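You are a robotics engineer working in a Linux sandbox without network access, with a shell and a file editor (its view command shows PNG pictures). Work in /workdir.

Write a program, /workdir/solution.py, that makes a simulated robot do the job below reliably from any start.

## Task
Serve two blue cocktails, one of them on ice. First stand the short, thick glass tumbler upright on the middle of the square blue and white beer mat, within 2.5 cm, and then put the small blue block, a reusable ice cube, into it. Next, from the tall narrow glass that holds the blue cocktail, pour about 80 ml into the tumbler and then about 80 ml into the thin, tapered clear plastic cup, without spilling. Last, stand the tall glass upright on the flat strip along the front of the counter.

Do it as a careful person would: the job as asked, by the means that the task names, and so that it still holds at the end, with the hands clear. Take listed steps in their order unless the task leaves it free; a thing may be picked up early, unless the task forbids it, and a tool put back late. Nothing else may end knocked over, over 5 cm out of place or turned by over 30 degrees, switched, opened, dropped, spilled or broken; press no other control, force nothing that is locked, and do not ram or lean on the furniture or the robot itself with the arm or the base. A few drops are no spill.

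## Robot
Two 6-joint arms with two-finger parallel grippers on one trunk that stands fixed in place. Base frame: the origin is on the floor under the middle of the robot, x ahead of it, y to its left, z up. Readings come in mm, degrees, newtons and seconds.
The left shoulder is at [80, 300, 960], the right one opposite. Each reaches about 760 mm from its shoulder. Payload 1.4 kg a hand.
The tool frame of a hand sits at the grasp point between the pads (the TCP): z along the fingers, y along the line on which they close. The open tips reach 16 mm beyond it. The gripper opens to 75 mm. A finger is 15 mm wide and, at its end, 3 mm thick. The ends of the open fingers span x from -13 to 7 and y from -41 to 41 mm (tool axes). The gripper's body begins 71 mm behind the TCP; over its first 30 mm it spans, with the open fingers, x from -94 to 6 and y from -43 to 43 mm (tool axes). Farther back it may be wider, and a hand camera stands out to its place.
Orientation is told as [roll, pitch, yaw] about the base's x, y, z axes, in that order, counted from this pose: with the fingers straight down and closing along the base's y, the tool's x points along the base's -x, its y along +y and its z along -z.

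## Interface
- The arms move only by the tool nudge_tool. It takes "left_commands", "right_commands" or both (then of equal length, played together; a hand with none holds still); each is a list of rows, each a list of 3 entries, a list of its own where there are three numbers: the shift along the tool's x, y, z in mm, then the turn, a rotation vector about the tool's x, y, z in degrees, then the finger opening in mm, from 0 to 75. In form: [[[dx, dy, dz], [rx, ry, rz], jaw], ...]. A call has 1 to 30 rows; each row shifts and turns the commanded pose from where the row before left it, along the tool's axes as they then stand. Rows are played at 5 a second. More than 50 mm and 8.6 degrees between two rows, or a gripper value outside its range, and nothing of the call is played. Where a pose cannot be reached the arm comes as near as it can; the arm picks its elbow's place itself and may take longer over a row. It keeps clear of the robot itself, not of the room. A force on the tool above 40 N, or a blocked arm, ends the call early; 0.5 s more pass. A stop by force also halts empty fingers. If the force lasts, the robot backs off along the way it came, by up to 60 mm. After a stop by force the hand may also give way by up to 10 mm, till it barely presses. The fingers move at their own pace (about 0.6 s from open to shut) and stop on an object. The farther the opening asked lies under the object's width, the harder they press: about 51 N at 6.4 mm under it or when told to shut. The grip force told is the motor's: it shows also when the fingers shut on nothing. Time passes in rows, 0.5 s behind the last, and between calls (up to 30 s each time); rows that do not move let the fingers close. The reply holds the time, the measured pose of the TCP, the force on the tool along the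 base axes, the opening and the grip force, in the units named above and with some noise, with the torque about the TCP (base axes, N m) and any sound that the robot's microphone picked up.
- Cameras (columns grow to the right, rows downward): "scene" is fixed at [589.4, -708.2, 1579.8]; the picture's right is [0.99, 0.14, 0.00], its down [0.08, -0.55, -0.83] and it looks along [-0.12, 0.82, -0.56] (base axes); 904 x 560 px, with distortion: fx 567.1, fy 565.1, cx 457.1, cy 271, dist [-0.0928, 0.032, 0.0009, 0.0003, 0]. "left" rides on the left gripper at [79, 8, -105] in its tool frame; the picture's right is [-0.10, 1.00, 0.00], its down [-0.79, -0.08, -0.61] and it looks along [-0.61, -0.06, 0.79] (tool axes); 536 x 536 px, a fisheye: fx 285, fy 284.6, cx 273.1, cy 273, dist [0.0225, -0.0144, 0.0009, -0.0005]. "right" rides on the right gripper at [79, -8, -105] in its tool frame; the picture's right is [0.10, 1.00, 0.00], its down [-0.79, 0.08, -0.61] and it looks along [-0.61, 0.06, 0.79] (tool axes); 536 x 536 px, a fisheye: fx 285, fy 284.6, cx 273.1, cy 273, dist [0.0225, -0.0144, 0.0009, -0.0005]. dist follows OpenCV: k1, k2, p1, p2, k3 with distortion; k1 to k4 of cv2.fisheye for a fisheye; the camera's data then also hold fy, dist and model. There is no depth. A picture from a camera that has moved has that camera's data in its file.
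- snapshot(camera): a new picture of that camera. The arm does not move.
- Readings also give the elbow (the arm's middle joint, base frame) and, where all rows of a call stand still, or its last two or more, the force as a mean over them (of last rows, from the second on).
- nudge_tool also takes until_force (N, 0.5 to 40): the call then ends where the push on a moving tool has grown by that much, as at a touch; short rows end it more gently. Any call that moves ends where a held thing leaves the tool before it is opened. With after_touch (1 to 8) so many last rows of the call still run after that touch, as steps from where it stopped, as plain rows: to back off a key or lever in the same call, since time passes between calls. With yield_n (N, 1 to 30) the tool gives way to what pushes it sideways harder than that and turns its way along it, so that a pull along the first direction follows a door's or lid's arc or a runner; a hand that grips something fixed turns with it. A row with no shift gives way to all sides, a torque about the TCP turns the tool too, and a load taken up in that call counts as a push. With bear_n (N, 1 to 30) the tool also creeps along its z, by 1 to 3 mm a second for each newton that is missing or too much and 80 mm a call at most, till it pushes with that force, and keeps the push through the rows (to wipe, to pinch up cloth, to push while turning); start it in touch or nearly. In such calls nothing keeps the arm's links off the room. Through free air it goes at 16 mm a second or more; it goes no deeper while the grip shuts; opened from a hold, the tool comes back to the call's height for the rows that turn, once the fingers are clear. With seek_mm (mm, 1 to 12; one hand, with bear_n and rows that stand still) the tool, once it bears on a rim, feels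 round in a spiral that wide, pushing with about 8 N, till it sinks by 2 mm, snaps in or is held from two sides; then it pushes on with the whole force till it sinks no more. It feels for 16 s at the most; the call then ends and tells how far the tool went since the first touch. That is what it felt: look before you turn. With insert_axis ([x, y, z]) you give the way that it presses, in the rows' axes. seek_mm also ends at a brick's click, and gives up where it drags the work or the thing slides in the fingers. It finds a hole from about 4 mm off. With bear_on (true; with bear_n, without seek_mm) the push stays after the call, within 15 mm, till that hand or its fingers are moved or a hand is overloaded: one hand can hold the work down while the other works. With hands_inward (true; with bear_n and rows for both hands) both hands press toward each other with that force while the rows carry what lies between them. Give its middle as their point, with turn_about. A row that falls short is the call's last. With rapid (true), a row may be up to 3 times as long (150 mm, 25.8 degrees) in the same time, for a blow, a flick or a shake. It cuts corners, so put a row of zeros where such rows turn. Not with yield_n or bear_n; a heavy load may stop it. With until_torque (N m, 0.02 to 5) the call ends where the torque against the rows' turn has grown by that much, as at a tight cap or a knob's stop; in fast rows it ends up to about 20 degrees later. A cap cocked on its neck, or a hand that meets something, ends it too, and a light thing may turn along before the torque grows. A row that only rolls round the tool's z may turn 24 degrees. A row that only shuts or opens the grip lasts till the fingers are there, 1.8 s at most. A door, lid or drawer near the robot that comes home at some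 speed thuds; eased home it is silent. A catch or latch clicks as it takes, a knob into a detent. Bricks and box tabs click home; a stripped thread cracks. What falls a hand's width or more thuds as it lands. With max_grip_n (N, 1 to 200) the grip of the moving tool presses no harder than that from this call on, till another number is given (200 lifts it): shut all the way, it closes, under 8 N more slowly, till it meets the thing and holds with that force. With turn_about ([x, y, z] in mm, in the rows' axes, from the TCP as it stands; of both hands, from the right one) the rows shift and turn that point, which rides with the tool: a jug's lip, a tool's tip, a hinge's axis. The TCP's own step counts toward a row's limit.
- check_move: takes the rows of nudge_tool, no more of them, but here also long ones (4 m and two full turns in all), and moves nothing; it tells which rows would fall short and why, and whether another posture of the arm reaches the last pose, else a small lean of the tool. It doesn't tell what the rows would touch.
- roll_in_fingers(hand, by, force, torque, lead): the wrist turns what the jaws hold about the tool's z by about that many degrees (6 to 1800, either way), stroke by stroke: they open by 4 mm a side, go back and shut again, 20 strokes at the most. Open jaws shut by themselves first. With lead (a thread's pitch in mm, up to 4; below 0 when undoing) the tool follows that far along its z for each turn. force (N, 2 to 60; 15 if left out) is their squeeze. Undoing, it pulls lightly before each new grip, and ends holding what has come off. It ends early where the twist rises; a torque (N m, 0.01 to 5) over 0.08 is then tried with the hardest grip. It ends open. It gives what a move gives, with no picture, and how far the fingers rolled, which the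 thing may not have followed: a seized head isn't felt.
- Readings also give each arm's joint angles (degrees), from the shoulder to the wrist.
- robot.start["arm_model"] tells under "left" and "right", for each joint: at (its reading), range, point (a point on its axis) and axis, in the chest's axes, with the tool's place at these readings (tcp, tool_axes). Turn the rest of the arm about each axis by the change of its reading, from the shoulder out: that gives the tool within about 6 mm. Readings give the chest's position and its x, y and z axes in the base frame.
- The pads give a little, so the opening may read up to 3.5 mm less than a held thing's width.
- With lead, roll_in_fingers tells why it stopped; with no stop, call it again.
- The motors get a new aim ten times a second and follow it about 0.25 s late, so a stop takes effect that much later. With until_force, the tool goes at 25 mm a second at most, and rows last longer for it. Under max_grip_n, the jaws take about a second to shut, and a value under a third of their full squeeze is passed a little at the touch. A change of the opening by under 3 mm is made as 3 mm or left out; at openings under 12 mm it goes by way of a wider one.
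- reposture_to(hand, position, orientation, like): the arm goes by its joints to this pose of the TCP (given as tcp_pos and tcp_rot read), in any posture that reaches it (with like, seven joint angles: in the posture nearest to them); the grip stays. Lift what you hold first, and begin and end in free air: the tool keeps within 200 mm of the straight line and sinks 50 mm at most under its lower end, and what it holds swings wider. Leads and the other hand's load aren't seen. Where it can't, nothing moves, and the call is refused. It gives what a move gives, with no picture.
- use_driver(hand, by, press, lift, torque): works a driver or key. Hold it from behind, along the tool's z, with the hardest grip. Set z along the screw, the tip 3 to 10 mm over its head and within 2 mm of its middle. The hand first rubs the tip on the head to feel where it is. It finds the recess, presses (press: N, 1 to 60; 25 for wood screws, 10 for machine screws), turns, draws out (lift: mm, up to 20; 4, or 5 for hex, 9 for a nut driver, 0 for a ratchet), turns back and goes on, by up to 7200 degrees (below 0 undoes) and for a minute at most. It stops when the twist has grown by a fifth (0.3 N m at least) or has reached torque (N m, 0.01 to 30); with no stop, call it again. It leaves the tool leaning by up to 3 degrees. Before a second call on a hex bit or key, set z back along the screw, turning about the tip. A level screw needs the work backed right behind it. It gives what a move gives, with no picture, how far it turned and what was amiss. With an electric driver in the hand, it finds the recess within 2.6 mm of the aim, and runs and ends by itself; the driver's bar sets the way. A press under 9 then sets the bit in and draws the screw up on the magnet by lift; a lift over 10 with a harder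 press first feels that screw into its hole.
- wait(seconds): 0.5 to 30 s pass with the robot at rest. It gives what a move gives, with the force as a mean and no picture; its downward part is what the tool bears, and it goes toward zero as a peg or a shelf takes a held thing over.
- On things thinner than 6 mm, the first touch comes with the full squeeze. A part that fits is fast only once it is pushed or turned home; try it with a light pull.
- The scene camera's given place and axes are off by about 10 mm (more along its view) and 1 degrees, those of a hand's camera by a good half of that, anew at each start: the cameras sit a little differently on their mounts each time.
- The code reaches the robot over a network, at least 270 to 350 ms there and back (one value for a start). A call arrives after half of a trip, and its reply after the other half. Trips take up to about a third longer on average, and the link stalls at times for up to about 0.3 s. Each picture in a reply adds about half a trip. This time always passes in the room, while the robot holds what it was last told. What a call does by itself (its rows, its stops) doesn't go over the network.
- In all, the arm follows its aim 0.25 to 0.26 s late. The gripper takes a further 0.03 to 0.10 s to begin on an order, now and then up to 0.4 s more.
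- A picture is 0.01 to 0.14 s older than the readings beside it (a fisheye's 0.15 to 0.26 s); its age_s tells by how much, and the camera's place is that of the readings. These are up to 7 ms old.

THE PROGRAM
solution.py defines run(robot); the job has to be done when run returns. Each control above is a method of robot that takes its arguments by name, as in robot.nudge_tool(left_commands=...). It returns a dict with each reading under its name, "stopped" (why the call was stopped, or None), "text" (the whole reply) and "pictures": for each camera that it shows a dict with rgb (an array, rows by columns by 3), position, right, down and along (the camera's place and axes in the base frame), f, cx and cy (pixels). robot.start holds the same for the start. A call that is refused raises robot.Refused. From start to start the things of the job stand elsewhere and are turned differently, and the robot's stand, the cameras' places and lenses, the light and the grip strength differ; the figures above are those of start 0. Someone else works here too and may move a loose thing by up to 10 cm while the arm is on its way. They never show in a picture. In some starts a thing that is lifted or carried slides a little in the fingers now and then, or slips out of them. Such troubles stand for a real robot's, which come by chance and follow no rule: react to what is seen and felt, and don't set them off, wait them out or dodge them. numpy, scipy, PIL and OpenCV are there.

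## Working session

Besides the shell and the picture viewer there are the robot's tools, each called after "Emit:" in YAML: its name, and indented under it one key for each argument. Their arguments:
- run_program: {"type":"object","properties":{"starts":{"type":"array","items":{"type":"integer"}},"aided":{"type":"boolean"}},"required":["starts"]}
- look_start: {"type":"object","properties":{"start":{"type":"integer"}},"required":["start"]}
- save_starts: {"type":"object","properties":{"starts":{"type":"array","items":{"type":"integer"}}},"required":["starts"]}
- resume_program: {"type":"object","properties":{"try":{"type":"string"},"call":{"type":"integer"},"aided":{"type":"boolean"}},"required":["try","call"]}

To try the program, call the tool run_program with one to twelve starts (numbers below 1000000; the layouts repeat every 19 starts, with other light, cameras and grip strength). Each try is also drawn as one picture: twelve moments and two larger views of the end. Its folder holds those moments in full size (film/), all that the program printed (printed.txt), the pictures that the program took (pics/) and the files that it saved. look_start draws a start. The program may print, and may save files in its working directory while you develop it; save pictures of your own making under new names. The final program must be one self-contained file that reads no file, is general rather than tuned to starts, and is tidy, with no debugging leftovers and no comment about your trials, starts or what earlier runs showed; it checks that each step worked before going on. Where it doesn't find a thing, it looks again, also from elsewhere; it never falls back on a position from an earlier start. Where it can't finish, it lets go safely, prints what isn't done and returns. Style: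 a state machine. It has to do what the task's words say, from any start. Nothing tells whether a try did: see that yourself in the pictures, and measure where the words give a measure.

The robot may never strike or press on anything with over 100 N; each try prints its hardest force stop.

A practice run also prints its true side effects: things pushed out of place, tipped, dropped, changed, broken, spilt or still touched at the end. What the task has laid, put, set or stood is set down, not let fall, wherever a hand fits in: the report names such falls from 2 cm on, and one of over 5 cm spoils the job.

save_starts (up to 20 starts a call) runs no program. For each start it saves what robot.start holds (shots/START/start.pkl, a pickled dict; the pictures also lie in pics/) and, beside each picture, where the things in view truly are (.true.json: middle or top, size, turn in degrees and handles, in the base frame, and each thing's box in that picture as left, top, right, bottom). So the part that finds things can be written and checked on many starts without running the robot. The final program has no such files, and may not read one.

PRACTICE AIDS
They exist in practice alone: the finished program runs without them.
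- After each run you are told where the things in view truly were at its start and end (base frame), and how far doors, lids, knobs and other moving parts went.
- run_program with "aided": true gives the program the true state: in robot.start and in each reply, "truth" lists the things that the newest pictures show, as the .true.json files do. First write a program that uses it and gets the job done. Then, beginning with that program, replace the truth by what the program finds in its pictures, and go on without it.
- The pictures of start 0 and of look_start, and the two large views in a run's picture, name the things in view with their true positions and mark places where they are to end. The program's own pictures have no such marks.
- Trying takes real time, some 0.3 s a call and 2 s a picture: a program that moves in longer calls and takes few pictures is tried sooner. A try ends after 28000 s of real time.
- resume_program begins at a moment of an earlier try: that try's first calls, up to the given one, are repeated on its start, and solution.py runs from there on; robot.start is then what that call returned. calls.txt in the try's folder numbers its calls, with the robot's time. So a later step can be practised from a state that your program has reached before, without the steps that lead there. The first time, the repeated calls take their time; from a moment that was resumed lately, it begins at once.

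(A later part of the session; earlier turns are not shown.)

Emit:
run_program:
  starts: [3005,3008,3010,3012,3014,3017,3020,3002,3016,3018,3019,3004]
  aided: false

```text
start 3005: the program ran to its end; ended at 320 s after 141 calls; force stops 0; side effects: none; picture: runs/014_start3005/film.png
truly, at the start (base frame, mm): tumbler middle [580.0, -33.0, 946.0], turned 65.0 degrees; beer mat middle [598.0, -153.0, 901.0], turned -112.0 degrees; small block middle [428.0, -219.0, 922.0], turned -167.0 degrees; tall glass middle [526.0, -380.0, 975.0], turned 35.0 degrees; plastic cup middle [700.0, -355.0, 933.0], turned -90.0 degrees; counter front strip top [510.0, 50.0, 900.0], turned -90.0 degrees; fifth lane key middle [403.0, -355.0, 775.0], slid to -0.0 (shut 0.0, open 5.0); second lane key middle [403.0, 371.0, 775.0], slid to -0.0 (shut 0.0, open 5.0); third lane key middle [403.0, 136.0, 775.0], slid to -0.0 (shut 0.0, open 5.0); fourth lane key middle [403.0, -107.0, 775.0], slid to -0.0 (shut 0.0, open 5.0); sixth lane key middle [403.0, -598.0, 775.0], slid to -0.0 (shut 0.0, open 5.0); first lane key middle [403.0, 612.0, 775.0], slid to -0.0 (shut 0.0, open 5.0); fifth cup carrier middle [701.0, -355.0, 886.0], slid to 334.8 (shut 0.0, open 335.0)
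truly, at the end (base frame, mm): tumbler middle [601.0, -154.0, 948.0], turned 67.0 degrees; beer mat middle [598.0, -153.0, 901.0], turned -112.0 degrees; tall glass middle [535.0, -414.0, 975.0], turned 2.0 degrees; plastic cup middle [701.0, -354.0, 933.0], turned -90.0 degrees; counter front strip top [510.0, 50.0, 900.0], turned -90.0 degrees; fifth lane key middle [403.0, -355.0, 775.0], slid to -0.0 (shut 0.0, open 5.0); second lane key middle [403.0, 371.0, 775.0], slid to -0.0 (shut 0.0, open 5.0); third lane key middle [403.0, 136.0, 775.0], slid to -0.0 (shut 0.0, open 5.0); sixth lane key middle [403.0, -598.0, 775.0], slid to -0.0 (shut 0.0, open 5.0); first lane key middle [403.0, 612.0, 775.0], slid to -0.0 (shut 0.0, open 5.0); fourth lane key middle [403.0, -107.0, 775.0], slid to -0.0 (shut 0.0, open 5.0); fifth cup carrier middle [701.0, -355.0, 886.0], slid to 334.8 (shut 0.0, open 335.0)
truly, parts that move: fifth lane key slides from 0 (shut) to 5 (open) mm: -0 at the start, -0 to -0 on the way, -0 at the end; second lane key slides from 0 (shut) to 5 (open) mm: -0 at the start, -0 to -0 on the way, -0 at the end; third lane key slides from 0 (shut) to 5 (open) mm: -0 at the start, -0 to -0 on the way, -0 at the end; fourth lane key slides from 0 (shut) to 5 (open) mm: -0 at the start, -0 to -0 on the way, -0 at the end; sixth lane key slides from 0 (shut) to 5 (open) mm: -0 at the start, -0 to -0 on the way, -0 at the end; first lane key slides from 0 (shut) to 5 (open) mm: -0 at the start, -0 to -0 on the way, -0 at the end; fifth cup carrier slides from 0 (shut) to 335 (open) mm: 334.8 at the start, 334.8 to 334.8 on the way, 334.8 at the end; fourth cup carrier slides from 0 (shut) to 319 (open) mm: 0 at the start, 0 to 0 on the way, 0 at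 the end
Poured into the tumbler: 88 ml
Poured into the cup: 76 ml

start 3008: the program ran to its end; ended at 458 s after 190 calls; force stops 0; side effects: none; picture: runs/014_start3008/film.png
truly, at the start (base frame, mm): tumbler middle [580.0, 238.0, 946.0], turned -51.0 degrees; beer mat middle [621.0, -45.0, 901.0], turned 125.0 degrees; small block middle [460.0, 74.0, 922.0], turned 81.0 degrees; tall glass middle [505.0, -168.0, 975.0], turned 85.0 degrees; plastic cup middle [700.0, -205.0, 933.0], turned -90.0 degrees; counter front strip top [510.0, 200.0, 900.0], turned -90.0 degrees; third lane key middle [403.0, 286.0, 775.0], slid to -0.0 (shut 0.0, open 5.0); fifth lane key middle [403.0, -205.0, 775.0], slid to -0.0 (shut 0.0, open 5.0); sixth lane key middle [403.0, -448.0, 775.0], slid to -0.0 (shut 0.0, open 5.0); second lane key middle [403.0, 521.0, 775.0], slid to -0.0 (shut 0.0, open 5.0); fourth lane key middle [403.0, 43.0, 775.0], slid to -0.0 (shut 0.0, open 5.0); fifth cup carrier middle [701.0, -205.0, 886.0], slid to 334.8 (shut 0.0, open 335.0)
truly, at the end (base frame, mm): tumbler middle [627.0, -46.0, 948.0], turned -101.0 degrees; beer mat middle [621.0, -45.0, 901.0], turned 125.0 degrees; tall glass middle [561.0, -287.0, 975.0], turned 75.0 degrees; plastic cup middle [700.0, -203.0, 933.0], turned -85.0 degrees; counter front strip top [510.0, 200.0, 900.0], turned -90.0 degrees; sixth lane key middle [403.0, -448.0, 775.0], slid to -0.0 (shut 0.0, open 5.0); fifth lane key middle [403.0, -205.0, 775.0], slid to -0.0 (shut 0.0, open 5.0); fifth cup carrier middle [701.0, -205.0, 886.0], slid to 334.8 (shut 0.0, open 335.0)
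truly, parts that move: third lane key slides from 0 (shut) to 5 (open) mm: -0 at the start, -0 to -0 on the way, -0 at the end; fifth lane key slides from 0 (shut) to 5 (open) mm: -0 at the start, -0 to -0 on the way, -0 at the end; sixth lane key slides from 0 (shut) to 5 (open) mm: -0 at the start, -0 to -0 on the way, -0 at the end; second lane key slides from 0 (shut) to 5 (open) mm: -0 at the start, -0 to -0 on the way, -0 at the end; fourth lane key slides from 0 (shut) to 5 (open) mm: -0 at the start, -0 to -0 on the way, -0 at the end; fifth cup carrier slides from 0 (shut) to 335 (open) mm: 334.8 at the start, 334.8 to 334.8 on the way, 334.8 at the end; fourth cup carrier slides from 0 (shut) to 319 (open) mm: 0 at the start, 0 to 0 on the way, 0 at the end; sixth cup carrier slides from 0 (shut) to 377 (open) mm: 0 at the start, 0 to 0 on the way, 0 at the end
Poured into the tumbler: 80 ml
Poured into the cup: 79 ml

start 3010: the program ran to its end; ended at 337 s after 147 calls; force stops 0; side effects: none; picture: runs/014_start3010/film.png
truly, at the start (base frame, mm): tumbler middle [507.0, 293.0, 946.0], turned -108.0 degrees; beer mat middle [625.0, 74.0, 901.0], turned -111.0 degrees; small block middle [405.0, 222.0, 922.0], turned -81.0 degrees; tall glass middle [517.0, -165.0, 975.0], turned 86.0 degrees; plastic cup middle [700.0, -305.0, 933.0], turned -90.0 degrees; counter front strip top [510.0, 100.0, 900.0], turned -90.0 degrees; fifth lane key middle [403.0, -305.0, 775.0], slid to -0.0 (shut 0.0, open 5.0); second lane key middle [403.0, 421.0, 775.0], slid to -0.0 (shut 0.0, open 5.0); third lane key middle [403.0, 186.0, 775.0], slid to -0.0 (shut 0.0, open 5.0); fourth lane key middle [403.0, -57.0, 775.0], slid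 to -0.0 (shut 0.0, open 5.0); sixth lane key middle [403.0, -548.0, 775.0], slid to -0.0 (shut 0.0, open 5.0); first lane key middle [403.0, 662.0, 775.0], slid to -0.0 (shut 0.0, open 5.0); fifth cup carrier middle [701.0, -305.0, 886.0], slid to 334.8 (shut 0.0, open 335.0)
truly, at the end (base frame, mm): tumbler middle [616.0, 76.0, 948.0], turned -149.0 degrees; beer mat middle [625.0, 74.0, 901.0], turned -111.0 degrees; small block middle [617.0, 76.0, 936.0], turned -110.0 degrees; tall glass middle [546.0, -375.0, 975.0], turned 98.0 degrees; plastic cup middle [701.0, -303.0, 933.0], turned -91.0 degrees; counter front strip top [510.0, 100.0, 900.0], turned -90.0 degrees; fifth lane key middle [403.0, -305.0, 775.0], slid to -0.0 (shut 0.0, open 5.0); sixth lane key middle [403.0, -548.0, 775.0], slid to -0.0 (shut 0.0, open 5.0); third lane key middle [403.0, 186.0, 775.0], slid to -0.0 (shut 0.0, open 5.0); fourth lane key middle [403.0, -57.0, 775.0], slid to -0.0 (shut 0.0, open 5.0); fifth cup carrier middle [701.0, -305.0, 886.0], slid to 334.8 (shut 0.0, open 335.0)
truly, parts that move: fifth lane key slides from 0 (shut) to 5 (open) mm: -0 at the start, -0 to -0 on the way, -0 at the end; second lane key slides from 0 (shut) to 5 (open) mm: -0 at the start, -0 to -0 on the way, -0 at the end; third lane key slides from 0 (shut) to 5 (open) mm: -0 at the start, -0 to -0 on the way, -0 at the end; fourth lane key slides from 0 (shut) to 5 (open) mm: -0 at the start, -0 to -0 on the way, -0 at the end; sixth lane key slides from 0 (shut) to 5 (open) mm: -0 at the start, -0 to -0 on the way, -0 at the end; first lane key slides from 0 (shut) to 5 (open) mm: -0 at the start, -0 to -0 on the way, -0 at the end; fifth cup carrier slides from 0 (shut) to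 335 (open) mm: 334.8 at the start, 334.8 to 334.8 on the way, 334.8 at the end; third cup carrier slides from 0 (shut) to 318 (open) mm: 0 at the start, 0 to 0 on the way, 0 at the end
Poured into the tumbler: 82 ml
Poured into the cup: 77 ml

start 3012: the program ran to its end; ended at 334 s after 143 calls; force stops 0; side effects: none; picture: runs/014_start3012/film.png
truly, at the start (base frame, mm): tumbler middle [600.0, 243.0, 946.0], turned -43.0 degrees; beer mat middle [543.0, 113.0, 901.0], turned 174.0 degrees; small block middle [436.0, 240.0, 922.0], turned -60.0 degrees; tall glass middle [420.0, -33.0, 975.0], turned 103.0 degrees; plastic cup middle [700.0, -305.0, 933.0], turned -90.0 degrees; counter front strip top [510.0, 100.0, 900.0], turned -90.0 degrees; fifth lane key middle [403.0, -305.0, 775.0], slid to -0.0 (shut 0.0, open 5.0); third lane key middle [403.0, 186.0, 775.0], slid to -0.0 (shut 0.0, open 5.0); second lane key middle [403.0, 421.0, 775.0], slid to -0.0 (shut 0.0, open 5.0); fourth lane key middle [403.0, -57.0, 775.0], slid to -0.0 (shut 0.0, open 5.0); sixth lane key middle [403.0, -548.0, 775.0], slid to -0.0 (shut 0.0, open 5.0); first lane key middle [403.0, 662.0, 775.0], slid to -0.0 (shut 0.0, open 5.0); fifth cup carrier middle [701.0, -305.0, 886.0], slid to 334.8 (shut 0.0, open 335.0)
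truly, at the end (base frame, mm): tumbler middle [540.0, 115.0, 948.0], turned -80.0 degrees; beer mat middle [543.0, 113.0, 901.0], turned 174.0 degrees; small block middle [541.0, 115.0, 936.0], turned -111.0 degrees; tall glass middle [524.0, -360.0, 975.0], turned 90.0 degrees; plastic cup middle [701.0, -303.0, 933.0], turned -90.0 degrees; counter front strip top [510.0, 100.0, 900.0], turned -90.0 degrees; fifth lane key middle [403.0, -305.0, 775.0], slid to -0.0 (shut 0.0, open 5.0); sixth lane key middle [403.0, -548.0, 775.0], slid to -0.0 (shut 0.0, open 5.0); fifth cup carrier middle [701.0, -305.0, 886.0], slid to 334.8 (shut 0.0, open 335.0); fourth lane key middle [403.0, -57.0, 775.0], slid to -0.0 (shut 0.0, open 5.0)
truly, parts that move: fifth lane key slides from 0 (shut) to 5 (open) mm: -0 at the start, -0 to -0 on the way, -0 at the end; third lane key slides from 0 (shut) to 5 (open) mm: -0 at the start, -0 to -0 on the way, -0 at the end; second lane key slides from 0 (shut) to 5 (open) mm: -0 at the start, -0 to -0 on the way, -0 at the end; fourth lane key slides from 0 (shut) to 5 (open) mm: -0 at the start, -0 to -0 on the way, -0 at the end; sixth lane key slides from 0 (shut) to 5 (open) mm: -0 at the start, -0 to -0 on the way, -0 at the end; first lane key slides from 0 (shut) to 5 (open) mm: -0 at the start, -0 to -0 on the way, -0 at the end; fifth cup carrier slides from 0 (shut) to 335 (open) mm: 334.8 at the start, 334.8 to 334.8 on the way, 334.8 at the end; sixth cup carrier slides from 0 (shut) to 377 (open) mm: 0 at the start, 0 to 0 on the way, 0 at the end
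Poured into the tumbler: 84 ml
Poured into the cup: 80 ml

start 3014: the program ran to its end; ended at 326 s after 144 calls; force stops 0; side effects: none; picture: runs/014_start3014/film.png
truly, at the start (base frame, mm): tumbler middle [458.0, 192.0, 946.0], turned -11.0 degrees; beer mat middle [497.0, -107.0, 901.0], turned -93.0 degrees; small block middle [454.0, 39.0, 922.0], turned 146.0 degrees; tall glass middle [491.0, -251.0, 975.0], turned 2.0 degrees; plastic cup middle [700.0, -255.0, 933.0], turned -90.0 degrees; counter front strip top [510.0, 150.0, 900.0], turned -90.0 degrees; fifth lane key middle [403.0, -255.0, 775.0], slid to -0.0 (shut 0.0, open 5.0); third lane key middle [403.0, 236.0, 775.0], slid to -0.0 (shut 0.0, open 5.0); second lane key middle [403.0, 471.0, 775.0], slid to -0.0 (shut 0.0, open 5.0); sixth lane key middle [403.0, -498.0, 775.0], slid to -0.0 (shut 0.0, open 5.0); fourth lane key middle [403.0, -7.0, 775.0], slid to -0.0 (shut 0.0, open 5.0); fifth cup carrier middle [701.0, -255.0, 886.0], slid to 334.8 (shut 0.0, open 335.0); first lane key middle [403.0, 712.0, 775.0], slid to -0.0 (shut 0.0, open 5.0)
truly, at the end (base frame, mm): tumbler middle [500.0, -112.0, 948.0], turned -73.0 degrees; beer mat middle [497.0, -107.0, 901.0], turned -93.0 degrees; tall glass middle [499.0, -325.0, 975.0], turned -26.0 degrees; plastic cup middle [701.0, -253.0, 933.0], turned -90.0 degrees; counter front strip top [510.0, 150.0, 900.0], turned -90.0 degrees; fifth lane key middle [403.0, -255.0, 775.0], slid to -0.0 (shut 0.0, open 5.0); sixth lane key middle [403.0, -498.0, 775.0], slid to -0.0 (shut 0.0, open 5.0); fifth cup carrier middle [701.0, -255.0, 886.0], slid to 334.8 (shut 0.0, open 335.0)
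truly, parts that move: fifth lane key slides from 0 (shut) to 5 (open) mm: -0 at the start, -0 to -0 on the way, -0 at the end; third lane key slides from 0 (shut) to 5 (open) mm: -0 at the start, -0 to -0 on the way, -0 at the end; second lane key slides from 0 (shut) to 5 (open) mm: -0 at the start, -0 to -0 on the way, -0 at the end; sixth lane key slides from 0 (shut) to 5 (open) mm: -0 at the start, -0 to -0 on the way, -0 at the end; fourth lane key slides from 0 (shut) to 5 (open) mm: -0 at the start, -0 to -0 on the way, -0 at the end; fifth cup carrier slides from 0 (shut) to 335 (open) mm: 334.8 at the start, 334.8 to 334.8 on the way, 334.8 at the end; first lane key slides from 0 (shut) to 5 (open) mm: -0 at the start, -0 to -0 on the way, -0 at the end; sixth cup carrier slides from 0 (shut) to 377 (open) mm: 0 at the start, 0 to 0 on the way, 0 at the end
Poured into the tumbler: 75 ml
Poured into the cup: 89 ml

start 3017: the program ran to its end; ended at 376 s after 166 calls; force stops 0; side effects: none; picture: runs/014_start3017/film.png
truly, at the start (base frame, mm): tumbler middle [602.0, 187.0, 946.0], turned 28.0 degrees; beer mat middle [597.0, 12.0, 901.0], turned -176.0 degrees; small block middle [476.0, 92.0, 922.0], turned -26.0 degrees; tall glass middle [459.0, -1.0, 975.0], turned 139.0 degrees; plastic cup middle [700.0, -305.0, 933.0], turned -90.0 degrees; counter front strip top [510.0, 100.0, 900.0], turned -90.0 degrees; fifth lane key middle [403.0, -305.0, 775.0], slid to -0.0 (shut 0.0, open 5.0); third lane key middle [403.0, 186.0, 775.0], slid to -0.0 (shut 0.0, open 5.0); second lane key middle [403.0, 421.0, 775.0], slid to -0.0 (shut 0.0, open 5.0); fourth lane key middle [403.0, -57.0, 775.0], slid to -0.0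 (shut 0.0, open 5.0); sixth lane key middle [403.0, -548.0, 775.0], slid to -0.0 (shut 0.0, open 5.0); first lane key middle [403.0, 662.0, 775.0], slid to -0.0 (shut 0.0, open 5.0); fifth cup carrier middle [701.0, -305.0, 886.0], slid to 334.8 (shut 0.0, open 335.0)
truly, at the end (base frame, mm): tumbler middle [597.0, 9.0, 948.0], turned -7.0 degrees; beer mat middle [597.0, 12.0, 901.0], turned -176.0 degrees; small block middle [597.0, 9.0, 936.0], turned -30.0 degrees; tall glass middle [528.0, -364.0, 975.0], turned 146.0 degrees; plastic cup middle [701.0, -304.0, 933.0], turned -90.0 degrees; counter front strip top [510.0, 100.0, 900.0], turned -90.0 degrees; fifth lane key middle [403.0, -305.0, 775.0], slid to -0.0 (shut 0.0, open 5.0); sixth lane key middle [403.0, -548.0, 775.0], slid to -0.0 (shut 0.0, open 5.0); fifth cup carrier middle [701.0, -305.0, 886.0], slid to 334.8 (shut 0.0, open 335.0); fourth lane key middle [403.0, -57.0, 775.0], slid to -0.0 (shut 0.0, open 5.0)
truly, parts that move: fifth lane key slides from 0 (shut) to 5 (open) mm: -0 at the start, -0 to -0 on the way, -0 at the end; third lane key slides from 0 (shut) to 5 (open) mm: -0 at the start, -0 to -0 on the way, -0 at the end; second lane key slides from 0 (shut) to 5 (open) mm: -0 at the start, -0 to -0 on the way, -0 at the end; fourth lane key slides from 0 (shut) to 5 (open) mm: -0 at the start, -0 to -0 on the way, -0 at the end; sixth lane key slides from 0 (shut) to 5 (open) mm: -0 at the start, -0 to -0 on the way, -0 at the end; first lane key slides from 0 (shut) to 5 (open) mm: -0 at the start, -0 to -0 on the way, -0 at the end; fifth cup carrier slides from 0 (shut) to 335 (open) mm: 334.8 at the start, 334.8 to 334.8 on the way, 334.8 at the end; third cup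 carrier slides from 0 (shut) to 318 (open) mm: 0 at the start, 0 to 0 on the way, 0 at the end
Poured into the tumbler: 76 ml
Poured into the cup: 82 ml

start 3020: the program ran to its end; ended at 464 s after 213 calls; force stops 0; side effects: none; picture: runs/014_start3020/film.png
truly, at the start (base frame, mm): tumbler middle [485.0, 86.0, 946.0], turned 155.0 degrees; beer mat middle [596.0, -48.0, 901.0], turned 105.0 degrees; small block middle [426.0, -49.0, 922.0], turned 56.0 degrees; tall glass middle [570.0, -196.0, 975.0], turned 93.0 degrees; plastic cup middle [700.0, -305.0, 933.0], turned -90.0 degrees; counter front strip top [510.0, 100.0, 900.0], turned -90.0 degrees; fifth lane key middle [403.0, -305.0, 775.0], slid to -0.0 (shut 0.0, open 5.0); third lane key middle [403.0, 186.0, 775.0], slid to -0.0 (shut 0.0, open 5.0); second lane key middle [403.0, 421.0, 775.0], slid to -0.0 (shut 0.0, open 5.0); fourth lane key middle [403.0, -57.0, 775.0], slid to -0.0 (shut 0.0, open 5.0); sixth lane key middle [403.0, -548.0, 775.0], slid to -0.0 (shut 0.0, open 5.0); first lane key middle [403.0, 662.0, 775.0], slid to -0.0 (shut 0.0, open 5.0); fifth cup carrier middle [701.0, -305.0, 886.0], slid to 334.8 (shut 0.0, open 335.0)
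truly, at the end (base frame, mm): tumbler middle [599.0, -50.0, 948.0], turned 150.0 degrees; beer mat middle [596.0, -48.0, 901.0], turned 105.0 degrees; small block middle [599.0, -49.0, 936.0], turned 26.0 degrees; tall glass middle [542.0, -248.0, 975.0], turned 35.0 degrees; plastic cup middle [700.0, -307.0, 933.0], turned -90.0 degrees; counter front strip top [510.0, 100.0, 900.0], turned -90.0 degrees; fifth lane key middle [403.0, -305.0, 775.0], slid to -0.0 (shut 0.0, open 5.0); second lane key middle [403.0, 421.0, 775.0], slid to -0.0 (shut 0.0, open 5.0); sixth lane key middle [403.0, -548.0, 775.0], slid to -0.0 (shut 0.0, open 5.0); third lane key middle [403.0, 186.0, 775.0], slid to -0.0 (shut 0.0, open 5.0); fifth cup carrier middle [701.0, -305.0, 886.0], slid to 334.8 (shut 0.0, open 335.0); first lane key middle [403.0, 662.0, 775.0], slid to -0.0 (shut 0.0, open 5.0); fourth lane key middle [403.0, -57.0, 775.0], slid to -0.0 (shut 0.0, open 5.0)
truly, parts that move: fifth lane key slides from 0 (shut) to 5 (open) mm: -0 at the start, -0 to -0 on the way, -0 at the end; third lane key slides from 0 (shut) to 5 (open) mm: -0 at the start, -0 to -0 on the way, -0 at the end; second lane key slides from 0 (shut) to 5 (open) mm: -0 at the start, -0 to -0 on the way, -0 at the end; fourth lane key slides from 0 (shut) to 5 (open) mm: -0 at the start, -0 to -0 on the way, -0 at the end; sixth lane key slides from 0 (shut) to 5 (open) mm: -0 at the start, -0 to -0 on the way, -0 at the end; first lane key slides from 0 (shut) to 5 (open) mm: -0 at the start, -0 to -0 on the way, -0 at the end; fifth cup carrier slides from 0 (shut) to 335 (open) mm: 334.8 at the start, 334.8 to 334.8 on the way, 334.8 at the end; fourth cup carrier slides from 0 (shut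) to 319 (open) mm: 0 at the start, 0 to 0 on the way, 0 at the end
Setback: the glass slid in the fingers
Poured into the tumbler: 90 ml
Poured into the cup: 75 ml

start 3002: the program ran to its end; ended at 324 s after 140 calls; force stops 0; side effects: none; picture: runs/014_start3002/film.png
truly, at the start (base frame, mm): tumbler middle [488.0, 273.0, 946.0], turned -110.0 degrees; beer mat middle [515.0, -81.0, 901.0], turned 162.0 degrees; small block middle [526.0, 64.0, 922.0], turned 73.0 degrees; tall glass middle [598.0, -195.0, 975.0], turned -97.0 degrees; plastic cup middle [700.0, -205.0, 933.0], turned -90.0 degrees; counter front strip top [510.0, 200.0, 900.0], turned -90.0 degrees; third lane key middle [403.0, 286.0, 775.0], slid to -0.0 (shut 0.0, open 5.0); fifth lane key middle [403.0, -205.0, 775.0], slid to -0.0 (shut 0.0, open 5.0); sixth lane key middle [403.0, -448.0, 775.0], slid to -0.0 (shut 0.0, open 5.0); second lane key middle [403.0, 521.0, 775.0], slid to -0.0 (shut 0.0, open 5.0); fourth lane key middle [403.0, 43.0, 775.0], slid to -0.0 (shut 0.0, open 5.0); fifth cup carrier middle [701.0, -205.0, 886.0], slid to 334.8 (shut 0.0, open 335.0)
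truly, at the end (base frame, mm): tumbler middle [515.0, -83.0, 948.0], turned -180.0 degrees; beer mat middle [515.0, -81.0, 901.0], turned 162.0 degrees; small block middle [516.0, -83.0, 936.0], turned 50.0 degrees; tall glass middle [549.0, -297.0, 975.0], turned -108.0 degrees; plastic cup middle [700.0, -203.0, 933.0], turned -91.0 degrees; counter front strip top [510.0, 200.0, 900.0], turned -90.0 degrees; sixth lane key middle [403.0, -448.0, 775.0], slid to -0.0 (shut 0.0, open 5.0); fifth lane key middle [403.0, -205.0, 775.0], slid to -0.0 (shut 0.0, open 5.0)
truly, parts that move: third lane key slides from 0 (shut) to 5 (open) mm: -0 at the start, -0 to -0 on the way, -0 at the end; fifth lane key slides from 0 (shut) to 5 (open) mm: -0 at the start, -0 to -0 on the way, -0 at the end; sixth lane key slides from 0 (shut) to 5 (open) mm: -0 at the start, -0 to -0 on the way, -0 at the end; second lane key slides from 0 (shut) to 5 (open) mm: -0 at the start, -0 to -0 on the way, -0 at the end; fourth lane key slides from 0 (shut) to 5 (open) mm: -0 at the start, -0 to -0 on the way, -0 at the end; fifth cup carrier slides from 0 (shut) to 335 (open) mm: 334.8 at the start, 334.8 to 334.8 on the way, 334.8 at the end; sixth cup carrier slides from 0 (shut) to 377 (open) mm: 0 at the start, 0 to 0 on the way, 0 at the end
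Poured into the tumbler: 80 ml
Poured into the cup: 80 ml

start 3016: the program ran to its end; ended at 339 s after 152 calls; force stops 0; side effects: none; picture: runs/014_start3016/film.png
truly, at the start (base frame, mm): tumbler middle [604.0, 99.0, 946.0], turned 27.0 degrees; beer mat middle [509.0, -51.0, 901.0], turned 177.0 degrees; small block middle [421.0, 172.0, 922.0], turned 21.0 degrees; tall glass middle [422.0, -181.0, 975.0], turned 113.0 degrees; plastic cup middle [700.0, -205.0, 933.0], turned -90.0 degrees; counter front strip top [510.0, 200.0, 900.0], turned -90.0 degrees; third lane key middle [403.0, 286.0, 775.0], slid to -0.0 (shut 0.0, open 5.0); fifth lane key middle [403.0, -205.0, 775.0], slid to -0.0 (shut 0.0, open 5.0); sixth lane key middle [403.0, -448.0, 775.0], slid to -0.0 (shut 0.0, open 5.0); second lane key middle [403.0, 521.0, 775.0], slid to -0.0 (shut 0.0, open 5.0); fourth lane key middle [403.0, 43.0, 775.0], slid to -0.0 (shut 0.0, open 5.0); fifth cup carrier middle [701.0, -205.0, 886.0], slid to 334.8 (shut 0.0, open 335.0)
truly, at the end (base frame, mm): tumbler middle [510.0, -51.0, 948.0], turned -16.0 degrees; beer mat middle [509.0, -51.0, 901.0], turned 177.0 degrees; small block middle [510.0, -51.0, 936.0], turned 52.0 degrees; tall glass middle [512.0, -296.0, 975.0], turned 125.0 degrees; plastic cup middle [701.0, -203.0, 933.0], turned -89.0 degrees; counter front strip top [510.0, 200.0, 900.0], turned -90.0 degrees; sixth lane key middle [403.0, -448.0, 775.0], slid to -0.0 (shut 0.0, open 5.0); fifth lane key middle [403.0, -205.0, 775.0], slid to -0.0 (shut 0.0, open 5.0); fourth lane key middle [403.0, 43.0, 775.0], slid to -0.0 (shut 0.0, open 5.0)
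truly, parts that move: third lane key slides from 0 (shut) to 5 (open) mm: -0 at the start, -0 to -0 on the way, -0 at the end; fifth lane key slides from 0 (shut) to 5 (open) mm: -0 at the start, -0 to -0 on the way, -0 at the end; sixth lane key slides from 0 (shut) to 5 (open) mm: -0 at the start, -0 to -0 on the way, -0 at the end; second lane key slides from 0 (shut) to 5 (open) mm: -0 at the start, -0 to -0 on the way, -0 at the end; fourth lane key slides from 0 (shut) to 5 (open) mm: -0 at the start, -0 to -0 on the way, -0 at the end; fifth cup carrier slides from 0 (shut) to 335 (open) mm: 334.8 at the start, 334.8 to 334.8 on the way, 334.8 at the end; fourth cup carrier slides from 0 (shut) to 319 (open) mm: 0 at the start, 0 to 0 on the way, 0 at the end; sixth cup carrier slides from 0 (shut) to 377 (open) mm: 0 at the start, 0 to 0 on the way, 0 at the end
Poured into the tumbler: 73 ml
Poured into the cup: 75 ml

start 3018: the program ran to its end; ended at 515 s after 230 calls; force stops 0; side effects: spilled 6 ml or g; something was spilt; picture: runs/014_start3018/film.png
truly, at the start (base frame, mm): tumbler middle [602.0, 145.0, 946.0], turned -146.0 degrees; beer mat middle [458.0, -142.0, 901.0], turned -89.0 degrees; small block middle [498.0, 82.0, 922.0], turned 57.0 degrees; tall glass middle [600.0, -247.0, 975.0], turned -127.0 degrees; plastic cup middle [700.0, -105.0, 933.0], turned -90.0 degrees; counter front strip top [510.0, 300.0, 900.0], turned -90.0 degrees; sixth lane key middle [403.0, -348.0, 775.0], slid to -0.0 (shut 0.0, open 5.0); third lane key middle [403.0, 386.0, 775.0], slid to -0.0 (shut 0.0, open 5.0); fourth lane key middle [403.0, 143.0, 775.0], slid to -0.0 (shut 0.0, open 5.0); fifth lane key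 middle [403.0, -105.0, 775.0], slid to -0.0 (shut 0.0, open 5.0); second lane key middle [403.0, 621.0, 775.0], slid to -0.0 (shut 0.0, open 5.0); fifth cup carrier middle [701.0, -105.0, 886.0], slid to 334.8 (shut 0.0, open 335.0)
truly, at the end (base frame, mm): tumbler middle [463.0, -146.0, 948.0], turned 160.0 degrees; beer mat middle [458.0, -142.0, 901.0], turned -89.0 degrees; tall glass middle [521.0, 3.0, 975.0], turned -111.0 degrees; plastic cup middle [702.0, -107.0, 933.0], turned -91.0 degrees; counter front strip top [510.0, 300.0, 900.0], turned -90.0 degrees; sixth lane key middle [403.0, -348.0, 775.0], slid to -0.0 (shut 0.0, open 5.0); fourth lane key middle [403.0, 143.0, 775.0], slid to -0.0 (shut 0.0, open 5.0); fifth lane key middle [403.0, -105.0, 775.0], slid to -0.0 (shut 0.0, open 5.0)
truly, parts that move: sixth lane key slides from 0 (shut) to 5 (open) mm: -0 at the start, -0 to -0 on the way, -0 at the end; third lane key slides from 0 (shut) to 5 (open) mm: -0 at the start, -0 to -0 on the way, -0 at the end; fourth lane key slides from 0 (shut) to 5 (open) mm: -0 at the start, -0 to -0 on the way, -0 at the end; fifth lane key slides from 0 (shut) to 5 (open) mm: -0 at the start, -0 to -0 on the way, -0 at the end; second lane key slides from 0 (shut) to 5 (open) mm: -0 at the start, -0 to -0 on the way, -0 at the end; fifth cup carrier slides from 0 (shut) to 335 (open) mm: 334.8 at the start, 334.8 to 334.8 on the way, 334.8 at the end; fourth cup carrier slides from 0 (shut) to 319 (open) mm: 0 at the start, 0 to 0 on the way, 0 at the end
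Setback: the tumbler slid in the fingers
Setback: the right hand was stopped: stopped in row 8 (right hand): the held thing left the tool; the commanded pose is now the measured one
Poured into the tumbler: 74 ml
Poured into the cup: 79 ml

start 3019: the program ran to its end; ended at 390 s after 177 calls; force stops 0; side effects: none; picture: runs/014_start3019/film.png
truly, at the start (base frame, mm): tumbler middle [484.0, 73.0, 946.0], turned -66.0 degrees; beer mat middle [435.0, -233.0, 901.0], turned -106.0 degrees; small block middle [461.0, -112.0, 922.0], turned -123.0 degrees; tall glass middle [522.0, -380.0, 975.0], turned 81.0 degrees; plastic cup middle [700.0, -355.0, 933.0], turned -90.0 degrees; counter front strip top [510.0, 50.0, 900.0], turned -90.0 degrees; fifth lane key middle [403.0, -355.0, 775.0], slid to -0.0 (shut 0.0, open 5.0); second lane key middle [403.0, 371.0, 775.0], slid to -0.0 (shut 0.0, open 5.0); third lane key middle [403.0, 136.0, 775.0], slid to -0.0 (shut 0.0, open 5.0); fourth lane key middle [403.0, -107.0, 775.0], slid to -0.0 (shut 0.0, open 5.0); sixth lane key middle [403.0, -598.0, 775.0], slid to -0.0 (shut 0.0, open 5.0); first lane key middle [403.0, 612.0, 775.0], slid to -0.0 (shut 0.0, open 5.0); fifth cup carrier middle [701.0, -355.0, 886.0], slid to 334.8 (shut 0.0, open 335.0)
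truly, at the end (base frame, mm): tumbler middle [435.0, -234.0, 948.0], turned -67.0 degrees; beer mat middle [435.0, -233.0, 901.0], turned -106.0 degrees; small block middle [435.0, -234.0, 936.0], turned -175.0 degrees; tall glass middle [501.0, -418.0, 975.0], turned 65.0 degrees; plastic cup middle [701.0, -353.0, 933.0], turned -90.0 degrees; counter front strip top [510.0, 50.0, 900.0], turned -90.0 degrees; fifth lane key middle [403.0, -355.0, 775.0], slid to -0.0 (shut 0.0, open 5.0); sixth lane key middle [403.0, -598.0, 775.0], slid to -0.0 (shut 0.0, open 5.0); third lane key middle [403.0, 136.0, 775.0], slid to -0.0 (shut 0.0, open 5.0); fourth lane key middle [403.0, -107.0, 775.0], slid to -0.0 (shut 0.0, open 5.0); fifth cup carrier middle [701.0, -355.0, 886.0], slid to 334.8 (shut 0.0, open 335.0)
truly, parts that move: fifth lane key slides from 0 (shut) to 5 (open) mm: -0 at the start, -0 to -0 on the way, -0 at the end; second lane key slides from 0 (shut) to 5 (open) mm: -0 at the start, -0 to -0 on the way, -0 at the end; third lane key slides from 0 (shut) to 5 (open) mm: -0 at the start, -0 to -0 on the way, -0 at the end; fourth lane key slides from 0 (shut) to 5 (open) mm: -0 at the start, -0 to -0 on the way, -0 at the end; sixth lane key slides from 0 (shut) to 5 (open) mm: -0 at the start, -0 to -0 on the way, -0 at the end; first lane key slides from 0 (shut) to 5 (open) mm: -0 at the start, -0 to -0 on the way, -0 at the end; fifth cup carrier slides from 0 (shut) to 335 (open) mm: 334.8 at the start, 334.8 to 334.8 on the way, 334.8 at the end; sixth cup carrier slides from 0 (shut) to 377 (open) mm: 0 at the start, 0 to 0 on the way, 0 at the end
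Poured into the tumbler: 83 ml
Poured into the cup: 74 ml

start 3004: the program ran to its end; ended at 397 s after 184 calls; force stops 0; side effects: none; picture: runs/014_start3004/film.png
truly, at the start (base frame, mm): tumbler middle [594.0, -20.0, 946.0], turned 172.0 degrees; beer mat middle [561.0, -169.0, 901.0], turned -99.0 degrees; small block middle [414.0, 22.0, 922.0], turned 89.0 degrees; tall glass middle [466.0, -213.0, 975.0], turned 96.0 degrees; plastic cup middle [700.0, -305.0, 933.0], turned -90.0 degrees; counter front strip top [510.0, 100.0, 900.0], turned -90.0 degrees; fifth lane key middle [403.0, -305.0, 775.0], slid to -0.0 (shut 0.0, open 5.0); third lane key middle [403.0, 186.0, 775.0], slid to -0.0 (shut 0.0, open 5.0); second lane key middle [403.0, 421.0, 775.0], slid to -0.0 (shut 0.0, open 5.0); fourth lane key middle [403.0, -57.0, 775.0], slid to -0.0 (shut 0.0, open 5.0); sixth lane key middle [403.0, -548.0, 775.0], slid to -0.0 (shut 0.0, open 5.0); first lane key middle [403.0, 662.0, 775.0], slid to -0.0 (shut 0.0, open 5.0); fifth cup carrier middle [701.0, -305.0, 886.0], slid to 334.8 (shut 0.0, open 335.0)
truly, at the end (base frame, mm): tumbler middle [560.0, -167.0, 948.0], turned 100.0 degrees; beer mat middle [561.0, -169.0, 901.0], turned -99.0 degrees; small block middle [560.0, -167.0, 936.0], turned 48.0 degrees; tall glass middle [524.0, -385.0, 975.0], turned 96.0 degrees; plastic cup middle [701.0, -303.0, 933.0], turned -90.0 degrees; counter front strip top [510.0, 100.0, 900.0], turned -90.0 degrees; fifth lane key middle [403.0, -305.0, 775.0], slid to -0.0 (shut 0.0, open 5.0); second lane key middle [403.0, 421.0, 775.0], slid to -0.0 (shut 0.0, open 5.0); sixth lane key middle [403.0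, -548.0, 775.0], slid to -0.0 (shut 0.0, open 5.0); third lane key middle [403.0, 186.0, 775.0], slid to -0.0 (shut 0.0, open 5.0); fifth cup carrier middle [701.0, -305.0, 886.0], slid to 334.8 (shut 0.0, open 335.0); first lane key middle [403.0, 662.0, 775.0], slid to -0.0 (shut 0.0, open 5.0); fourth lane key middle [403.0, -57.0, 775.0], slid to -0.0 (shut 0.0, open 5.0)
truly, parts that move: fifth lane key slides from 0 (shut) to 5 (open) mm: -0 at the start, -0 to -0 on the way, -0 at the end; third lane key slides from 0 (shut) to 5 (open) mm: -0 at the start, -0 to -0 on the way, -0 at the end; second lane key slides from 0 (shut) to 5 (open) mm: -0 at the start, -0 to -0 on the way, -0 at the end; fourth lane key slides from 0 (shut) to 5 (open) mm: -0 at the start, -0 to -0 on the way, -0 at the end; sixth lane key slides from 0 (shut) to 5 (open) mm: -0 at the start, -0 to -0 on the way, -0 at the end; first lane key slides from 0 (shut) to 5 (open) mm: -0 at the start, -0 to -0 on the way, -0 at the end; fifth cup carrier slides from 0 (shut) to 335 (open) mm: 334.8 at the start, 334.8 to 334.8 on the way, 334.8 at the end; sixth cup carrier slides from 0 (shut) to 377 (open) mm: 0 at the start, 0 to 0 on the way, 0 at the end
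Setback: the tumbler slid in the fingers
Poured into the tumbler: 81 ml
Poured into the cup: 73 ml
```

```bash
cd /workdir && dev/notes.sh '==|SETBACK|GAUGE|TIP|seat glass|holds|level|let_go|stand_at' runs/014_start3018 | cut -c1-150
```

```text
### runs/014_start3018
#0 t0 == prepare
#4 t7 == survey
#15 t34 == take_tumbler
#30 t69 -- let_go
#33 t77 SETBACK the tumbler slid in the fingers
#33 t77 == recover
#34 t78 == take_tumbler
#45 t93 holds tumbler left pitch 52.0 az 21 width 6.4 6.4 foot [65.6 -32.5 53.3] offsets [0.7 -0.1 -0. -0.9 0.8 0.3 -1.7 0.4 0.6]
#45 t93 == place_tumbler
#47 t99 -- stand_at
#52 t108 -- let_go
#57 t118 == take_cube
#71 t144 holds cube right pitch 44.0 az 56 width 44.5 44.5 foot [27.5 0.4 33.3] offsets [0.2 0.1 -0.2 -0.2 1.9 1.5 -1.8 0.4 1.6]
#71 t144 == lower_cube
#83 t169 == check_ice
#84 t169 == take_glass
#96 t191 seat glass 0.90 shift [0.8 0.6 -3.7] slid 3.9 lean [-0.5 -0.9 0. ]
#97 t195 holds glass right pitch 75.0 az 13 width 61.4 61.4 foot [85.6 0.6 18.4] offsets [-0.1 -0.1 0.3 -0.9 1.5 1.7 -3.3 0.6 2.4]
#97 t195 == aim_pour
#99 t199 SETBACK the right hand was stopped: stopped in row 8 (right hand): the held thing left the tool; the commanded pose is now the measured one
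#99 t199 == recover
#102 t205 == survey
#105 t208 == take_glass
#117 t230 seat glass 0.90 shift [-1. 0.5 -4.6] slid 4.7 lean [-0.5 -1.4 0. ]
#118 t233 holds glass right pitch 75.0 az 31 width 60.8 60.8 foot [85.2 0.5 17.4] offsets [-0.2 -0.2 0.2 -1.1 1.6 1.6 -3.8 1. 2.6]
#118 t233 == aim_pour
#120 t239 == gauge_glass
#122 t243 seat glass 0.92 shift [5.1 -1. 6.1] slid 4.4 lean [0.6 1.1 -0. ]
#122 t243 level (201.15, 0.76) bounds (120, 320) expected None
#124 t247 seat glass 0.90 shift [-0.1 0.1 -0.1] slid 4.3 lean [0.6 1.1 -0. ]
#124 t247 level (202.47, 0.66) bounds (120, 320) expected None
#124 t247 GAUGE V 201.8 {'tumbler': 0.0, 'cup': 0.0} lag 1.80
#124 t247 == tip_glass
#131 t271 TIP had 70.64 plan -68.0 20.38
#131 t271 == gauge_glass
#132 t271 seat glass 0.91 shift [0.8 0.7 1. ] slid 5.5 lean [-0.5 2.3 0. ]
#132 t271 level (144.04, 0.86) bounds ((117.89), (213.81)) expected 145.89
#132 t271 GAUGE V 144.0 {'tumbler': (57.77), 'cup': 0.0} lag 1.60
#132 t271 == aim_pour
#134 t276 == gauge_glass
#136 t280 seat glass 0.86 shift [0.1 0. 0.4] slid 5.7 lean [-0.5 2.3 0. ]
#136 t280 level (143.40, 0.83) bounds ((124.04), (164.04)) expected 144.04
#136 t280 GAUGE V 143.4 {'tumbler': (58.41), 'cup': 0.0} lag 1.60
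#136 t280 == tip_glass
#141 t299 TIP had 73.63 plan -68.0 20.36
#141 t299 == gauge_glass
#142 t299 seat glass 0.89 shift [-0.1 0. 0.4] slid 5.8 lean [-0.5 2.5 0. ]
#142 t299 level (130.01, 0.83) bounds ((94.01), (155.40)) expected 122.01
#144 t302 seat glass 0.93 shift [-0.1 -0. 0.2] slid 5.9 lean [-0.5 2.6 0. ]
#144 t302 level (129.38, 0.81) bounds ((94.32), (155.40)) expected 122.32
#144 t302 GAUGE V 129.7 {'tumbler': (72.11), 'cup': 0.0} lag 2.38
#144 t302 == aim_pour
#146 t307 == gauge_glass
#148 t311 seat glass 0.79 shift [2. 0.3 5.8] slid 11.5 lean [-0.7 4.8 0. ]
#148 t311 level (130.01, 0.87) bounds ((109.70), (149.70)) expected 129.70
#148 t311 GAUGE V 130.0 {'tumbler': (71.79), 'cup': 0.0} lag 2.38
#148 t311 == tip_glass
#155 t334 TIP had 73.86 plan -68.0 20.35
#155 t334 == gauge_glass
#156 t334 seat glass 0.80 shift [4.5 -0.1 3.9] slid 17.4 lean [-0.6 5.6 0. ]
#156 t334 level (131.92, 1.04) bounds ((101.90), (142.01)) expected 129.90
#156 t334 GAUGE V 131.9 {'tumbler': (69.88), 'cup': 0.0} lag 2.60
#156 t334 == aim_pour
#158 t339 == gauge_glass
#160 t343 seat glass 0.80 shift [-0.1 -0. -0. ] slid 17.3 lean [-0.6 5.5 0. ]
#160 t343 level (131.29, 1.04) bounds ((111.92), (151.92)) expected 131.92
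#160 t343 GAUGE V 131.3 {'tumbler': (70.52), 'cup': 0.0} lag 2.60
#160 t343 == tip_glass
#165 t362 TIP had 74.18 plan -68.0 20.35
#165 t362 == gauge_glass
#166 t362 seat glass 0.81 shift [-0.2 0. 0.1] slid 17.2 lean [-0.6 5.6 0. ]
#166 t362 level (127.48, 0.91) bounds ((97.15), (143.29)) expected 125.15
#166 t362 GAUGE V 127.5 {'tumbler': (74.33), 'cup': 0.0} lag 2.84
#166 t362 == aim_pour
#168 t366 == gauge_glass
#170 t371 seat glass 0.78 shift [0. -0. 0.4] slid 17.6 lean [-0.6 5.7 0. ]
#170 t371 level (127.48, 1.00) bounds ((107.48), (147.48)) expected 127.48
#170 t371 GAUGE V 127.5 {'tumbler': (74.33), 'cup': 0.0} lag 2.84
#170 t371 == tip_glass
#175 t392 TIP had 79.74 plan -76.0 16.15
#175 t392 == gauge_glass
#176 t392 seat glass 0.83 shift [-0.5 0.3 5.1] slid 21.5 lean [0.1 7.9 -0. ]
#176 t392 level (74.92, 0.83) bounds ((59.05), (139.48)) expected 87.05
#178 t396 seat glass 0.82 shift [0. -0.1 -0.2] slid 21.3 lean [0.1 7.9 -0. ]
#178 t396 level (74.92, 0.82) bounds ((59.26), (139.48)) expected 87.26
#178 t396 GAUGE V 74.9 {'tumbler': (74.33), 'cup': (52.55)} lag 1.46
#178 t396 == aim_pour
#181 t402 == gauge_glass
#183 t408 seat glass 0.85 shift [-2.4 -0.6 5.6] slid 25.5 lean [0.5 10.9 -0. ]
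#183 t408 level (73.69, 0.64) bounds ((54.92), (94.92)) expected 74.92
#183 t408 GAUGE V 73.7 {'tumbler': (74.33), 'cup': (53.78)} lag 1.46
#183 t408 == stand_glass
#184 t408 -- stand_at
#186 t413 seat glass 0.87 shift [-0.1 0.1 0.1] slid 25.5 lean [0.5 11. -0. ]
#188 t419 -- let_go
#193 t429 == take_glass
#205 t450 seat glass 0.84 shift [-1.5 0.3 -5.1] slid 5.3 lean [0.1 -1.1 0. ]
#206 t453 holds glass right pitch 75.0 az -8 width 60.5 60.5 foot [84.4 0.3 17.2] offsets [0. -0.1 0.4 -1.1 1.1 1.1 -4.8 2.4 3. ]
#206 t453 == aim_pour
#208 t458 == gauge_glass
#210 t462 seat glass 0.83 shift [-0.2 -0.1 0.3] slid 5.1 lean [0.1 -0.8 0. ]
#210 t462 level (73.69, 0.98) bounds ((53.69), (93.69)) expected 73.69
#210 t462 GAUGE V 73.7 {'tumbler': (74.33), 'cup': (53.78)} lag 1.46
#210 t462 == tip_glass
#216 t484 TIP had 82.07 plan -68.0 16.17
#216 t484 == gauge_glass
#217 t484 seat glass 0.83 shift [-0.2 -0. 0.1] slid 5.1 lean [0.1 -0.7 0. ]
#217 t484 level (48.59, 1.00) bounds ((17.52), (85.69)) expected 45.52
#217 t484 GAUGE V 48.6 {'tumbler': (74.33), 'cup': (78.88)} lag 1.85
#217 t484 == stand_glass
#218 t484 -- stand_at
#220 t490 seat glass 0.85 shift [0. -0. -0.] slid 5.1 lean [0.1 -0.7 0. ]
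#223 t499 -- let_go
#228 t510 == finish
```

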